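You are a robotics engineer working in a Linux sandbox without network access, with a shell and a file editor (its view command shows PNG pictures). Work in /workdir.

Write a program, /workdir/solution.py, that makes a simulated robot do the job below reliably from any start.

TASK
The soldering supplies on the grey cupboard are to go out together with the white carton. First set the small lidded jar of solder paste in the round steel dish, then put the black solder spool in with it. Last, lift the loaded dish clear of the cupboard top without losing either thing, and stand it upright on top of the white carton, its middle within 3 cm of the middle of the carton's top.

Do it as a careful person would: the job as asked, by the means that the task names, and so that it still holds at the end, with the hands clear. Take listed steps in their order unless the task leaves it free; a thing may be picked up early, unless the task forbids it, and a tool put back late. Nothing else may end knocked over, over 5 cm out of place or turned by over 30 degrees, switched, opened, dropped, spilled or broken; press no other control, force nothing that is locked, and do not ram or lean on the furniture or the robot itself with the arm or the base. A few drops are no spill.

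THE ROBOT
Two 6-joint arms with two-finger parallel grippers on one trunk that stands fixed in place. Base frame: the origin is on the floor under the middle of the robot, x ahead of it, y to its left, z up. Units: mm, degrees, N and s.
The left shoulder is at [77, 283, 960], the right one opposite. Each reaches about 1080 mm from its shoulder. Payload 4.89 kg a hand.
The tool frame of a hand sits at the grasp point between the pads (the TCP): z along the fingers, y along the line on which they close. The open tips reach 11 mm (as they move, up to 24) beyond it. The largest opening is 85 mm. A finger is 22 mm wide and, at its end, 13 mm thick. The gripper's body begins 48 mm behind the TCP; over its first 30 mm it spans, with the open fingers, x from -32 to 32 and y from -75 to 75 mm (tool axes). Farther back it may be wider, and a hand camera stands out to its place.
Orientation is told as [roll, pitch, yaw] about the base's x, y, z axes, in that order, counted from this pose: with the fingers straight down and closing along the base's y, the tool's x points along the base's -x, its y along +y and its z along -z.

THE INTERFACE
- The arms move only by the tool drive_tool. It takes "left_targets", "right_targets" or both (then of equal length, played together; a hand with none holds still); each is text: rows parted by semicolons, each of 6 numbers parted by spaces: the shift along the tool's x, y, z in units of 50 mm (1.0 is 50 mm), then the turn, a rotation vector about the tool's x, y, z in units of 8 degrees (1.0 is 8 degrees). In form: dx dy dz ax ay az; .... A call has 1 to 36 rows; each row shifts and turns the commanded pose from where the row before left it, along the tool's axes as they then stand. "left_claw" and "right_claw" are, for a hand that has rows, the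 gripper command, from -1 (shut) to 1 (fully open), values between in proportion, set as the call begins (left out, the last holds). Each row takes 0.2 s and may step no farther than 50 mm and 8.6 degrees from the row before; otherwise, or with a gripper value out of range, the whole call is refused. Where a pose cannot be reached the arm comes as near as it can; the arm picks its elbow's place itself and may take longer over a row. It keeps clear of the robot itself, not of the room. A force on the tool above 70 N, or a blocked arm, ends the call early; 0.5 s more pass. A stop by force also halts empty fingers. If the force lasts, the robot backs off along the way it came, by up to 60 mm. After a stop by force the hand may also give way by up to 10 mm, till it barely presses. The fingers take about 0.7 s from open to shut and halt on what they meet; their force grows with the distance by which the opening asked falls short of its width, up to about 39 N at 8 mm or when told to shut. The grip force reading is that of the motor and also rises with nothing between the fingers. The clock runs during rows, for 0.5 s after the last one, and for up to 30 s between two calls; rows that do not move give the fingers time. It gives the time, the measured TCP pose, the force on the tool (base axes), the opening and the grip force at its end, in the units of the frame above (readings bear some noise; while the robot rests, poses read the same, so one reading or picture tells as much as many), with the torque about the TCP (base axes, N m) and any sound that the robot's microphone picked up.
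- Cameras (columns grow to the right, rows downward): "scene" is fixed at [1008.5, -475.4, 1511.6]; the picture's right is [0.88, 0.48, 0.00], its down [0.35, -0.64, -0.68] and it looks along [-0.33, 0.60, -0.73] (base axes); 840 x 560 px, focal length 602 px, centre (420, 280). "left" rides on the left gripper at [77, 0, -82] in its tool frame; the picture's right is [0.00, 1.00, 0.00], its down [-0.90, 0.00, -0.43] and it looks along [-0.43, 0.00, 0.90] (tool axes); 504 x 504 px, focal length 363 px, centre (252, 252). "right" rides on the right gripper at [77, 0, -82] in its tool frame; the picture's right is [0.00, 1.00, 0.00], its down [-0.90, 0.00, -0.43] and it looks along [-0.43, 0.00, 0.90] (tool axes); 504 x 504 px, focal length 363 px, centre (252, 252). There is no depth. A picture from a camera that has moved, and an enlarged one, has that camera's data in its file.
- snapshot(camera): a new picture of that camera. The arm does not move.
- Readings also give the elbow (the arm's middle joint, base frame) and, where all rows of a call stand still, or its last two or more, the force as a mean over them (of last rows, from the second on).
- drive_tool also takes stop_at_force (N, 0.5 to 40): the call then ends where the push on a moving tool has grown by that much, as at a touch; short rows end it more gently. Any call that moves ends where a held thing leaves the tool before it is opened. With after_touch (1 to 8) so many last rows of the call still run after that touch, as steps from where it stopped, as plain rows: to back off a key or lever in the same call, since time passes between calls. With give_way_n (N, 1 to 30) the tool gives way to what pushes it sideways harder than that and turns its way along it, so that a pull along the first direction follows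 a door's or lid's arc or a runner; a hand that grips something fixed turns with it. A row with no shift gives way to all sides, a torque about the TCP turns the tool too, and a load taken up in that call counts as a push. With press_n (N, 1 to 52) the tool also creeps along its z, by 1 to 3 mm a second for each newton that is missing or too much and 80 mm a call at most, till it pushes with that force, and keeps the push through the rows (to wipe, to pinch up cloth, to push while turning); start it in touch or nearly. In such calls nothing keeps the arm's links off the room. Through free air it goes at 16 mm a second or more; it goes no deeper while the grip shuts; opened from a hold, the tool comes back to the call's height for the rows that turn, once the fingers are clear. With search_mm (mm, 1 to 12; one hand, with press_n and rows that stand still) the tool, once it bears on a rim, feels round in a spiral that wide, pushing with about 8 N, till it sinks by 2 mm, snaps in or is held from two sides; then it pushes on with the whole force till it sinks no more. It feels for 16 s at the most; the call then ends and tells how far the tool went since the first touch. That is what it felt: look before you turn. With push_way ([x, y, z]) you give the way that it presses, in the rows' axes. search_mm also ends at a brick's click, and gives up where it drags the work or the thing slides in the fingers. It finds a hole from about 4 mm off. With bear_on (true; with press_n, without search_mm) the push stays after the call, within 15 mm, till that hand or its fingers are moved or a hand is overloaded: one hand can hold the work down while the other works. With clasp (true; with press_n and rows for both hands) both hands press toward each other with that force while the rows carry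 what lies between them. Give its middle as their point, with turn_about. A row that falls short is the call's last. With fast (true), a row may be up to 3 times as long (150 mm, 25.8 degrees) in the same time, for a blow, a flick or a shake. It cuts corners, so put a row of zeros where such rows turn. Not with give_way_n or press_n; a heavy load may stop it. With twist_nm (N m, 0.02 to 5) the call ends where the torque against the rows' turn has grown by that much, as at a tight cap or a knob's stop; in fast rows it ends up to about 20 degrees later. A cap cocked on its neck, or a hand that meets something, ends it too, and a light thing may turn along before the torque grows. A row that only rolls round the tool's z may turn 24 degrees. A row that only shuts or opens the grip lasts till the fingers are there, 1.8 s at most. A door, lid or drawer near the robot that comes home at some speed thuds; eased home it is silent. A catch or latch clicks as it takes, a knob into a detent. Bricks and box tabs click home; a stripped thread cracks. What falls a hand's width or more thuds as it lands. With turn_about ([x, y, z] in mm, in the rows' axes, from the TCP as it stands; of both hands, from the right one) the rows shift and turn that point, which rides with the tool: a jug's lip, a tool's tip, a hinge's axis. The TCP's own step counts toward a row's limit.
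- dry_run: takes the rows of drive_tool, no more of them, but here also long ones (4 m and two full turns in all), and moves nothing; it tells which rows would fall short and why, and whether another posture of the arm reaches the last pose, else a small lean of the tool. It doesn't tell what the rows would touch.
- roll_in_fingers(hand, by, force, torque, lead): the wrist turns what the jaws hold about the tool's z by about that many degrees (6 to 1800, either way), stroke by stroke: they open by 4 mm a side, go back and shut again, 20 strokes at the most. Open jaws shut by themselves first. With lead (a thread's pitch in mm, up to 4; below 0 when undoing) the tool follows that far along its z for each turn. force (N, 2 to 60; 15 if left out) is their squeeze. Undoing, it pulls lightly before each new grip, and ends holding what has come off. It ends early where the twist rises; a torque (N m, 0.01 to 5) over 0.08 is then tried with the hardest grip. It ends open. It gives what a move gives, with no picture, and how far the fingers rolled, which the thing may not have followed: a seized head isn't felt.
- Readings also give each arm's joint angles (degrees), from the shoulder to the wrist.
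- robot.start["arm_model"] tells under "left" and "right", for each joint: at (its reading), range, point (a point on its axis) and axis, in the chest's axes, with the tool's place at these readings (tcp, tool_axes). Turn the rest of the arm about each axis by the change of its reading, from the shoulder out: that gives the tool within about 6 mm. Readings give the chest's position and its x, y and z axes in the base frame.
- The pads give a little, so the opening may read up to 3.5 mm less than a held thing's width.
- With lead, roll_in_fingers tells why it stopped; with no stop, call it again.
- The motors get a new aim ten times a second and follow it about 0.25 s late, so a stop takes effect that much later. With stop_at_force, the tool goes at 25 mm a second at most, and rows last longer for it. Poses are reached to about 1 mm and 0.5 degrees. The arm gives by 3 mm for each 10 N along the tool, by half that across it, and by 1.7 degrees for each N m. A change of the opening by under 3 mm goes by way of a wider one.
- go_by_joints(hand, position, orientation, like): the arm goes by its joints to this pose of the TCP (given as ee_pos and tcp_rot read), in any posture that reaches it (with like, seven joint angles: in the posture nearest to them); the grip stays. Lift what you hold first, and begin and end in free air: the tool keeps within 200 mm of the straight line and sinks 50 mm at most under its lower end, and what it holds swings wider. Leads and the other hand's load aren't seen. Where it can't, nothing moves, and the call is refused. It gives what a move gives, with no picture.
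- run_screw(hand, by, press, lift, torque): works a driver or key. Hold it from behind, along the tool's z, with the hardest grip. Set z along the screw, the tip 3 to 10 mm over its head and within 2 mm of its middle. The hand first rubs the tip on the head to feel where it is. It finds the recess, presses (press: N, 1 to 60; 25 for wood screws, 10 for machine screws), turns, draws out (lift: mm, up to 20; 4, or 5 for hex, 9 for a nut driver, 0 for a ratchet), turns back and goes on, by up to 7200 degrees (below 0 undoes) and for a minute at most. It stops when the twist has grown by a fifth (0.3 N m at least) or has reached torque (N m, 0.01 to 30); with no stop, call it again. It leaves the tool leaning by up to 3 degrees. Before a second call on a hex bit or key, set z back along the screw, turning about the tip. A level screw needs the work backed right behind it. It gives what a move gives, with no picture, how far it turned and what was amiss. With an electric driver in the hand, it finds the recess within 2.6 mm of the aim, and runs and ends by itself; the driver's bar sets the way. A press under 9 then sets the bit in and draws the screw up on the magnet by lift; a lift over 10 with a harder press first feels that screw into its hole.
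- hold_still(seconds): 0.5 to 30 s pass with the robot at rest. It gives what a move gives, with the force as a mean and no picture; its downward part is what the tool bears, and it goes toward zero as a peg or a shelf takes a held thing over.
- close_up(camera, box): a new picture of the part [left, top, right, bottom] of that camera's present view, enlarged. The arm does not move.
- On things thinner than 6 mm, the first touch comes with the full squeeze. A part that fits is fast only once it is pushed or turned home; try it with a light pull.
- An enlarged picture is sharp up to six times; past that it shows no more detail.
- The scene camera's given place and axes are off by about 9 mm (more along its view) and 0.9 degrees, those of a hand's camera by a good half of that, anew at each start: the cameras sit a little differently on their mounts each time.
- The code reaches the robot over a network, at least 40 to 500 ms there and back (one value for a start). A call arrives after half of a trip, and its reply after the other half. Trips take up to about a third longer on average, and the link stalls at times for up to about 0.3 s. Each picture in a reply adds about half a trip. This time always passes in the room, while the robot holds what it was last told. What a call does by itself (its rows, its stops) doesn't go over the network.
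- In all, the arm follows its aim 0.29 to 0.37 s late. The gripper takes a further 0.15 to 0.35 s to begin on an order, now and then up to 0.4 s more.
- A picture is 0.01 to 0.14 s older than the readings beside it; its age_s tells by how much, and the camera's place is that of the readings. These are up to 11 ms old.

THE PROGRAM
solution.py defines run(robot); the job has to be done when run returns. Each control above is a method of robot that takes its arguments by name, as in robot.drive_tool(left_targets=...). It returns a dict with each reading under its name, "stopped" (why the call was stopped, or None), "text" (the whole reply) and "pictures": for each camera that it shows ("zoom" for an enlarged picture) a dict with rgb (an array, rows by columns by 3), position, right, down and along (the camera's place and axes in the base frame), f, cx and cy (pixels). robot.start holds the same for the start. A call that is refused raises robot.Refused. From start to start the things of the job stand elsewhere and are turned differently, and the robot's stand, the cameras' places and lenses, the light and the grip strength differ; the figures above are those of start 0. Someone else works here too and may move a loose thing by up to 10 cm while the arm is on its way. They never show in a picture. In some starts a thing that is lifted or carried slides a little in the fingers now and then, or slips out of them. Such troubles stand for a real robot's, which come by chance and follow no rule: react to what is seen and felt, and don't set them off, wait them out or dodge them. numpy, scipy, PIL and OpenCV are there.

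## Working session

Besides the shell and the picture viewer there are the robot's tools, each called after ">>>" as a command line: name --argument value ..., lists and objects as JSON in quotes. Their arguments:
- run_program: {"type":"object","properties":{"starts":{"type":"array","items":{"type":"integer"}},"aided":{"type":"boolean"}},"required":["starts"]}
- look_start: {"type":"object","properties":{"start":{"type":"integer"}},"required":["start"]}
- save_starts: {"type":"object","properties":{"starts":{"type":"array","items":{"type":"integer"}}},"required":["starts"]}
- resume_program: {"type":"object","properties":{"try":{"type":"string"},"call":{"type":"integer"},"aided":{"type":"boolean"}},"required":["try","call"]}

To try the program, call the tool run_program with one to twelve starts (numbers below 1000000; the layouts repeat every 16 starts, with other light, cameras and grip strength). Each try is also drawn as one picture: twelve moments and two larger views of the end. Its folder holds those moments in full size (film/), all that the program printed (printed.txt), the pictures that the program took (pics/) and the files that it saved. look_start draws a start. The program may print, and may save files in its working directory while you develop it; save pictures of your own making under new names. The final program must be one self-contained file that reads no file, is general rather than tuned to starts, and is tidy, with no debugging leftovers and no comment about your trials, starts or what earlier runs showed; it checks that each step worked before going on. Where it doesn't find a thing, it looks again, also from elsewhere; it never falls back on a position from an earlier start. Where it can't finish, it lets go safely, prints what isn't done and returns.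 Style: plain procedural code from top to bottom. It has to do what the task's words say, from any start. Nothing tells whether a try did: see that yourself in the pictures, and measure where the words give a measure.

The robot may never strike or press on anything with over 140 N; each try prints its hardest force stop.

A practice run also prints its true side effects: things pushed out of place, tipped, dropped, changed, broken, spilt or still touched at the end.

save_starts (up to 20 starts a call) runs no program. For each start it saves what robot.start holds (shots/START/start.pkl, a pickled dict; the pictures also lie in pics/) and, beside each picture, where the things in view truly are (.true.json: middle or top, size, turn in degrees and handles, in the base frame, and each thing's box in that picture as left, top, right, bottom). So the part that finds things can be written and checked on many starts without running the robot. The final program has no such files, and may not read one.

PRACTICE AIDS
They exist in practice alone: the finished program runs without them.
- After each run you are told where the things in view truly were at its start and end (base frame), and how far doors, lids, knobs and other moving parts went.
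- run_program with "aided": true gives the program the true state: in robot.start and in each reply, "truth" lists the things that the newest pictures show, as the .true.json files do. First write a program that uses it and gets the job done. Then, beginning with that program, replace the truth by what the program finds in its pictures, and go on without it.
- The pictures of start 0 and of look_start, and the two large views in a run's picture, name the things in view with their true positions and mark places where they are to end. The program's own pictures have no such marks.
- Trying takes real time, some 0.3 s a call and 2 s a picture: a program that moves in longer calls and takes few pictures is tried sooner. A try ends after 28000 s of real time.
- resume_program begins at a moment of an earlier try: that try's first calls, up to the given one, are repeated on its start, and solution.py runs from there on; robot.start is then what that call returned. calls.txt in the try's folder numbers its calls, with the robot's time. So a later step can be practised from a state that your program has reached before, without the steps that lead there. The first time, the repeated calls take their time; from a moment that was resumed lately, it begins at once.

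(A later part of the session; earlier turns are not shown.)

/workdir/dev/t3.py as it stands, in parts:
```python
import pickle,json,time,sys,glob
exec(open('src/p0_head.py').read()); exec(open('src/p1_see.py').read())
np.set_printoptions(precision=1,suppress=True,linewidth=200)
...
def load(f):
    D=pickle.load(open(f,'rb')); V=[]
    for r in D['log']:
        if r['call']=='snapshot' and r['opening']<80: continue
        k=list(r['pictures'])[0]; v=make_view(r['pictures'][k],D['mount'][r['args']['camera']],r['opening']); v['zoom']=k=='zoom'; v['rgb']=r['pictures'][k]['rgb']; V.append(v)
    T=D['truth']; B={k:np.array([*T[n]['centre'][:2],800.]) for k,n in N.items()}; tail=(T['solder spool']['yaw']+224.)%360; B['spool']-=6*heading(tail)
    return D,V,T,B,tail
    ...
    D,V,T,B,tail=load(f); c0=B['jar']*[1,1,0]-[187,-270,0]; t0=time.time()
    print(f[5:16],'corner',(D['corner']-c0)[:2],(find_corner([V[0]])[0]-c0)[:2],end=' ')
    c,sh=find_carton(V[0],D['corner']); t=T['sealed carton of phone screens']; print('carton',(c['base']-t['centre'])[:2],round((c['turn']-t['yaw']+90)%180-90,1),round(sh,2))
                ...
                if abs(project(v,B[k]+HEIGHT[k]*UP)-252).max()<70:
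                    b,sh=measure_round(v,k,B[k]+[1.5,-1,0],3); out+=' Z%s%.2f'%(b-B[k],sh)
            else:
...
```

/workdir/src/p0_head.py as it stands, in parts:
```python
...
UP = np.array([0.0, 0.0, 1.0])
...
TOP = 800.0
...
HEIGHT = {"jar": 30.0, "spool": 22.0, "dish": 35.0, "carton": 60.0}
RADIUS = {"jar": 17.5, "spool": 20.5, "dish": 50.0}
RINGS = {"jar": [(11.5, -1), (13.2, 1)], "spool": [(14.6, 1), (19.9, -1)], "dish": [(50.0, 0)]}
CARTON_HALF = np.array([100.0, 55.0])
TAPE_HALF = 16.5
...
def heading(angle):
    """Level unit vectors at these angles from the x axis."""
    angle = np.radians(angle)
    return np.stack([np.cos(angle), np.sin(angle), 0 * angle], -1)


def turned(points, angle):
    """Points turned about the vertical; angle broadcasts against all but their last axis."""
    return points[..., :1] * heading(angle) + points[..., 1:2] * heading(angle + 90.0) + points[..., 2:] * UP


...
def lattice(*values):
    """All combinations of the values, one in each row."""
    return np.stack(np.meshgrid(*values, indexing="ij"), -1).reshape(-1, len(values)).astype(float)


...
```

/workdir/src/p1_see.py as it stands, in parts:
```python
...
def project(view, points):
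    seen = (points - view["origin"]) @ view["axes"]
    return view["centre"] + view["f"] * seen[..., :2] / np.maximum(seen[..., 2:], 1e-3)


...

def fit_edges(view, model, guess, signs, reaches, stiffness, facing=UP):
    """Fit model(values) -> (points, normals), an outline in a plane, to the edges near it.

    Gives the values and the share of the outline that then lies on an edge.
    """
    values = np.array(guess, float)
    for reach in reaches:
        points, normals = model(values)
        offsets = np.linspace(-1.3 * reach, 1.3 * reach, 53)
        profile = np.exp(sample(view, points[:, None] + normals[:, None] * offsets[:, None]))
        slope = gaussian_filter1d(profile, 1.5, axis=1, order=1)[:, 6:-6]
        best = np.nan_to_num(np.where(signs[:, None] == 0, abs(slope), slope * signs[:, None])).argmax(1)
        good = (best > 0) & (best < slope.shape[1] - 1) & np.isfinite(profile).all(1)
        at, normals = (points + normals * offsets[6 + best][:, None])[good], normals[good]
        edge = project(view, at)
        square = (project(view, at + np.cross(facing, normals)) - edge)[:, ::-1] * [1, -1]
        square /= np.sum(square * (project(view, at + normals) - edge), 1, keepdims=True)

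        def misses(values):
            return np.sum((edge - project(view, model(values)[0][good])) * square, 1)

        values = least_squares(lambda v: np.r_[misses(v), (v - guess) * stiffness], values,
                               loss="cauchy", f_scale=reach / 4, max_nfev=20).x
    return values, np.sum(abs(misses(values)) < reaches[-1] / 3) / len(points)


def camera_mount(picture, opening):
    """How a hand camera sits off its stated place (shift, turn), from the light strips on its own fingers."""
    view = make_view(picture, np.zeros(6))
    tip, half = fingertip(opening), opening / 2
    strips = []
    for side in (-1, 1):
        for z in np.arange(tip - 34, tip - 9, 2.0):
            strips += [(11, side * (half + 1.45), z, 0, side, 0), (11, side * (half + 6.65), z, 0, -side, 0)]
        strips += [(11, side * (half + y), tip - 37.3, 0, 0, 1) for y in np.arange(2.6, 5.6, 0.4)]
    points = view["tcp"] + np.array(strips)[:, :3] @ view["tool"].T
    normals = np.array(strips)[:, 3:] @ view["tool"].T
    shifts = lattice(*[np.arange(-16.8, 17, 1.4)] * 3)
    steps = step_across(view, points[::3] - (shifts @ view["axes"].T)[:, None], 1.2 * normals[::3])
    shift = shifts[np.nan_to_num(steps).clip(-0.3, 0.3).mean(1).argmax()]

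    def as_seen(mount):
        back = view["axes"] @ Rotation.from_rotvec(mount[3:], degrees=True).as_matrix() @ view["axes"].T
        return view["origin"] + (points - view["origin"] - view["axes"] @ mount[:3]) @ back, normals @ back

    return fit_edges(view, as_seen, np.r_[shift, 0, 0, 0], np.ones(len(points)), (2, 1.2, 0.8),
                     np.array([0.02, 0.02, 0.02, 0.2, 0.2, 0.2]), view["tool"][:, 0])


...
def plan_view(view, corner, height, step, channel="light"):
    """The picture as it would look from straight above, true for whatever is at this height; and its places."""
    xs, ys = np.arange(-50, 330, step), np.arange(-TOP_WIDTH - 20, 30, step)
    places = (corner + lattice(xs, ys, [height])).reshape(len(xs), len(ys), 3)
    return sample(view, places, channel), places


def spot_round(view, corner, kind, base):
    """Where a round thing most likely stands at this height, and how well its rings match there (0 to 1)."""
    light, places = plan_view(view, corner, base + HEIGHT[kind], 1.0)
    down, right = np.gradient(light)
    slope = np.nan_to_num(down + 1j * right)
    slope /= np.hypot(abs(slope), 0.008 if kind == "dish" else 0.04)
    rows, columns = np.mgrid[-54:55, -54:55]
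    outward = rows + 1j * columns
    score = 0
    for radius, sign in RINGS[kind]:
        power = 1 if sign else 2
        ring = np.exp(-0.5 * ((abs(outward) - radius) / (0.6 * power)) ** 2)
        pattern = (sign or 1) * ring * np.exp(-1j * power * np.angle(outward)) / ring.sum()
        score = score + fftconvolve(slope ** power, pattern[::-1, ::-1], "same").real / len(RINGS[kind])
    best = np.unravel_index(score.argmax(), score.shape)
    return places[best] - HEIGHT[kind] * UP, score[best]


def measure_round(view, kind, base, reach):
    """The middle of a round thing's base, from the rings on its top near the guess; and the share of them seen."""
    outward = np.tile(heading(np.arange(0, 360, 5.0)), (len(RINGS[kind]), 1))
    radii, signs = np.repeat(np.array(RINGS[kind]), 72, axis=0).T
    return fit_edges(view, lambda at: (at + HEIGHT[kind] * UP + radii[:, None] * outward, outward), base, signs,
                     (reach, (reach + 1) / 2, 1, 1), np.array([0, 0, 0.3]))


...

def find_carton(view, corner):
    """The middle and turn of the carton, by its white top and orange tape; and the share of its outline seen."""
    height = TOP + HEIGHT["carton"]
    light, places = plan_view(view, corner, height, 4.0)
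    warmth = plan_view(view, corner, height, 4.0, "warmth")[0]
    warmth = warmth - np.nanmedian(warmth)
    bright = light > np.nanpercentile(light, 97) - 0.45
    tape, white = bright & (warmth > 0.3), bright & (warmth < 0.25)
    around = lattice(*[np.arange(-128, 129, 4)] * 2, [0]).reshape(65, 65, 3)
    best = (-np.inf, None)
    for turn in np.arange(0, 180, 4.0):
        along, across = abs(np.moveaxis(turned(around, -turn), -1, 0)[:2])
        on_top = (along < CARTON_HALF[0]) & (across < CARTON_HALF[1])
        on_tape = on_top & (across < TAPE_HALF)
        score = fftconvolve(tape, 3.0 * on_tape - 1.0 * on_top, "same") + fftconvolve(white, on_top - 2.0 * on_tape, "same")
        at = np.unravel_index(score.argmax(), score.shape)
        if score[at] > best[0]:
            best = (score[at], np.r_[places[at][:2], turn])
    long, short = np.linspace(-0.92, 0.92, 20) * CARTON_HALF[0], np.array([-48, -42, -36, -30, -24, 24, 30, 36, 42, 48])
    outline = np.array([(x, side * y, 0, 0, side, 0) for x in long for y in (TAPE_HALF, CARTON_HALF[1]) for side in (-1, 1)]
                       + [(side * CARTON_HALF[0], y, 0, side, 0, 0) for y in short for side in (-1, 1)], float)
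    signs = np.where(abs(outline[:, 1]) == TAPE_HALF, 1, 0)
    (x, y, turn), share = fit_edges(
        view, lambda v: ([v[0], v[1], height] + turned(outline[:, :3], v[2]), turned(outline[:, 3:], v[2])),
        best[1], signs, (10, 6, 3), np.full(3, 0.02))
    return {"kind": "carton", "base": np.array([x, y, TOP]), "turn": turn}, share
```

View /workdir/dev/a.png

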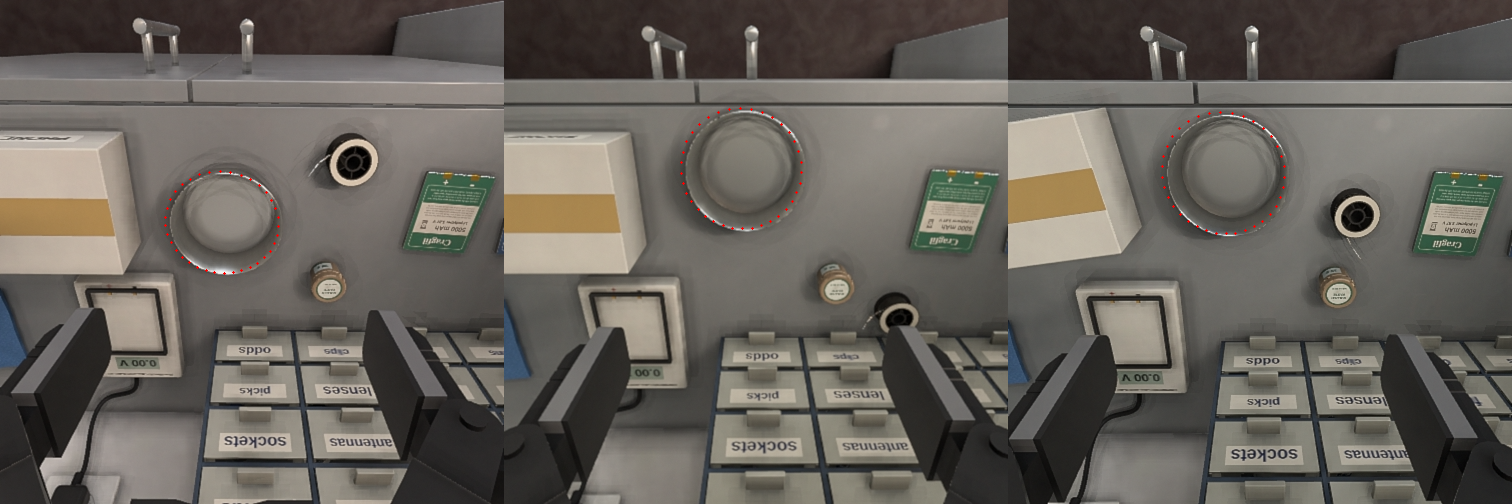

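```bash
cd /workdir; python3 - <<'E'
s=open('src/p1_see.py').read()
s=s.replace('''def fit_edges(view, model, guess, signs, reaches, stiffness, facing=UP):''','''def fit_edges(view, channel, model, guess, signs, reaches, stiffness, facing=UP):''')
s=s.replace("normals[:, None] * offsets[:, None]))\n        slope","normals[:, None] * offsets[:, None], channel))\n        slope")
s=s.replace('fit_edges(view, as_seen','fit_edges(view, "light", as_seen')
s=s.replace('''    light, places = plan_view(view, corner, base + HEIGHT[kind], 1.0)
    down, right = np.gradient(light)''','''    picture, places = plan_view(view, corner, base + HEIGHT[kind], 1.0, SHOWS_IN[kind])
    down, right = np.gradient(picture)''')
s=s.replace('''fit_edges(view, lambda at: (at + HEIGHT[kind] * UP + radii[:, None] * outward, outward), base, signs,
                     (reach, (reach + 1) / 2, 1, 1), np.array([0, 0, 0.3]))''','''fit_edges(view, SHOWS_IN[kind], lambda at: (at + HEIGHT[kind] * UP + radii[:, None] * outward, outward),
                     base, signs, (reach, reach, (reach + 1) / 2, 1, 1), np.array([0.01, 0.01, height_stiffness]))''')
s=s.replace('def measure_round(view, kind, base, reach):','def measure_round(view, kind, base, reach, height_stiffness=3.0):')
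a=s.index('def find_carton')
s=s[:a]+'''def find_carton(view, corner):
    """The carton, by the orange tape that runs along the middle of its top; and the share of the tape's outline seen."""
    height = TOP + HEIGHT["carton"]
    warmth, places = plan_view(view, corner, height, 4.0, "warmth")
    orange = np.nan_to_num(4 * (warmth - np.nanmedian(warmth)) - 1).clip(-0.5, 1)
    around = lattice(*[np.arange(-128, 129, 4)] * 2, [0]).reshape(65, 65, 3)
    options = []
    for turn in np.arange(0, 180, 3.0):
        along, across = abs(np.moveaxis(turned(around, -turn), -1, 0)[:2])
        on_tape = (along < CARTON_HALF[0]) & (across < TAPE_HALF)
        beside = (along < CARTON_HALF[0] + 16) & (across < CARTON_HALF[1]) & ~on_tape
        score = fftconvolve(orange, on_tape, "same") - fftconvolve(orange.clip(0, 1), beside, "same")
        options.append((score.max(), *places.reshape(-1, 3)[score.argmax(), :2], turn))
    sides = [(x, side * TAPE_HALF, 0, 0, side, 0) for x in np.linspace(-96, 96, 30) for side in (-1, 1)]
    ends = [(side * CARTON_HALF[0], y, 0, side, 0, 0) for y in np.linspace(-12, 12, 15) for side in (-1, 1)]
    outline = np.array(sides + ends, float)
    (x, y, turn), share = fit_edges(
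        view, "warmth", lambda v: ([v[0], v[1], height] + turned(outline[:, :3], v[2]), turned(outline[:, 3:], v[2])),
        max(options)[1:], -np.ones(len(outline)), (12, 6, 3), np.full(3, 0.02))
    return {"kind": "carton", "base": np.array([x, y, TOP]), "turn": turn}, share

'''
open('src/p1_see.py','w').write(s)
s=open('src/p0_head.py').read()
s=s.replace('''"jar": [(11.5, -1), (13.2, 1)]''','''"jar": [(13.2, 1)]''').replace('CARTON_HALF =','SHOWS_IN = {"jar": "warmth", "spool": "light", "dish": "light"}\nCARTON_HALF =')
open('src/p0_head.py','w').write(s)
E
cat > dev/t5.py <<'E'
import sys; sys.path.insert(0,'dev')
from t3 import *
np.set_printoptions(precision=2)
U=heading(np.arange(0,360,5.)); out={}
for f in sorted(glob.glob('runs/01[01]_start*/log.pkl')):
    D,V,T,B,tail=load(f)
    for k,ch,r,sg in [('jar','warmth',13.2,1),('jar','light',11.5,-1),('spool','light',14.6,1),('spool','light',19.9,-1),('dish','light',50,0)]:
        for v in V:
            if v['zoom'] and abs(project(v,B[k]+HEIGHT[k]*UP)-252).max()<70:
                x,sh=fit_edges(v,ch,lambda x:(np.r_[x[:2],800+HEIGHT[k]]+x[2]*U,U),[*B[k][:2],r],np.full(72,sg),(3,2,1,1),np.zeros(3))
                if sh>.6: out.setdefault((k,r),[]).append([*(x-[*B[k][:2],0]),sh])
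for k,a in out.items(): print(k,len(a),np.mean(a,0),np.std(a,0))
E
python3 dev/t5.py; sed -i 's/measure_round(v,k,B\[k\]+\[1.5,-1,0\],3)/measure_round(v,k,B[k]+([5,-4,0] if k=="dish" else [1.5,-1,0]),8 if k=="dish" else 3)/; s/,(find_corner(\[V\[0\]\])\[0\]-c0)\[:2\]//; /^    ev=/,$d' dev/t3.py; python3 dev/t3.py | grep -v spool
```

```text
('jar', 13.2) 15 [ 0.75 -0.39 13.03  1.  ] [0.52 0.72 0.03 0.  ]
('jar', 11.5) 15 [ 0.7  -0.49 11.45  1.  ] [0.53 0.72 0.02 0.  ]
('spool', 14.6) 23 [ 0.7   0.14 14.94  1.  ] [0.63 0.77 0.03 0.  ]
('spool', 19.9) 23 [ 0.71  0.13 19.86  1.  ] [0.63 0.77 0.05 0.  ]
('dish', 50) 13 [ 0.75 -0.52 49.9   0.84] [0.51 0.86 0.11 0.1 ]
010_start32 corner [ 1. -1.] carton [ 0.6 -1.1] -0.0 0.47
   jar  | 0.83 0.35 Z[ 1.4 -0.6 -0.1]1.00 | 0.88 0.69 | 0.89 0.65 Z[ 1.8 -1.8 -2.3]1.00
   dish  | 0.81 0.65 Z[ 1.4 -0.8 -1.1]0.90 | 0.70 0.85 | X0.61 0.26 Z[ 0.1 -0.9 -0. ]0.53
010_start33 corner [ 2. -2.] carton [ 0.5 -1.9] -0.4 0.41
   jar  | 0.79 0.74 Z[ 1.4 -1.  -0.1]1.00 | 0.85 0.88 | 0.83 0.42 Z[ 3.  -2.4 -2.7]1.00
   dish  | X0.77 0.61 Z[ 1.2 -1.1 -0. ]0.90 | 0.64 0.72 | 0.76 0.71 Z[ 0.6 -1.6  0.5]0.83
010_start34 corner [ 1. -1.] carton [-0.3 -0.6] -0.4 0.43
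   jar  | 0.81 0.46 Z[ 3.2  1.2 -4.9]1.00 | X0.48 0.22 | 0.87 0.69 Z[ 3.3 -1.7 -3.5]1.00
   dish  | X0.79 0.71 Z[ 0.5 -0.  -0.8]0.92 | X0.55 0.29 | 0.61 0.43 Z[ 0.8 -0.9 -0.5]0.74
010_start35 corner [4. 0.] carton [ 0.  -0.4] -0.3 0.32
   jar  | 0.81 0.46 Z[ 1.1  0.9 -0.1]1.00 | 0.89 0.92 | 0.88 0.94 Z[ 1.8 -0.2 -2.4]1.00
   dish  | 0.82 0.56 Z[ 0.9  0.6 -0.4]0.96 | X0.26 0.31 | X0.32 0.25
010_start36 corner [ 5. -1.] carton [1.3 0.1] -0.2 0.5
   jar  | 0.76 0.60 Z[ 2.1 -0.  -0.1]1.00 | X0.47 0.22 | 0.84 0.75 Z[ 3.4 -2.5 -3.1]1.00
   dish  | 0.80 0.65 Z[ 2.7  0.1 -1.9]0.88 | X0.59 0.42 | 0.54 0.53 Z[ 0.8 -1.1 -0. ]0.61
010_start37 corner [ 3. -1.] carton [ 1.1 -1.8] -0.0 0.4
   jar  | 0.83 0.83 Z[ 1.  -0.7 -0.1]1.00 | 0.89 0.82 | 0.89 0.86 Z[ 2.3 -2.1 -2. ]1.00
   dish  | X0.81 0.54 Z[ 1.2 -1.2 -0.9]0.96 | 0.60 0.67 | 0.60 0.61 Z[ 0.9 -2.   0. ]0.65
010_start38 corner [3. 2.] carton [-1.4 -0.3] -0.6 0.32
   jar  | 0.81 0.51 Z[ 3.6  1.6 -4.7]1.00 | 0.84 0.72 | X0.44 0.31 Z[ 0.2  0.2 -0. ]0.26
   dish  | 0.79 0.60 Z[ 0.5  0.3 -0.5]0.99 | 0.58 0.60 | 0.72 0.67 Z[ 0.7 -0.  -0.9]0.83
010_start39 corner [1. 1.] carton [ 0.3 -0.4] -0.3 0.43
   jar  | 0.80 0.65 Z[ 0.4  0.5 -0.1]1.00 | 0.92 0.76 | 0.91 0.57 Z[ 1.8 -1.1 -2.1]1.00
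   dish  | 0.77 0.74 Z[ 0.7  0.1 -0.5]0.89 | 0.55 0.67 | X0.59 0.26 Z[ 0.6 -0.8 -0. ]0.60
```

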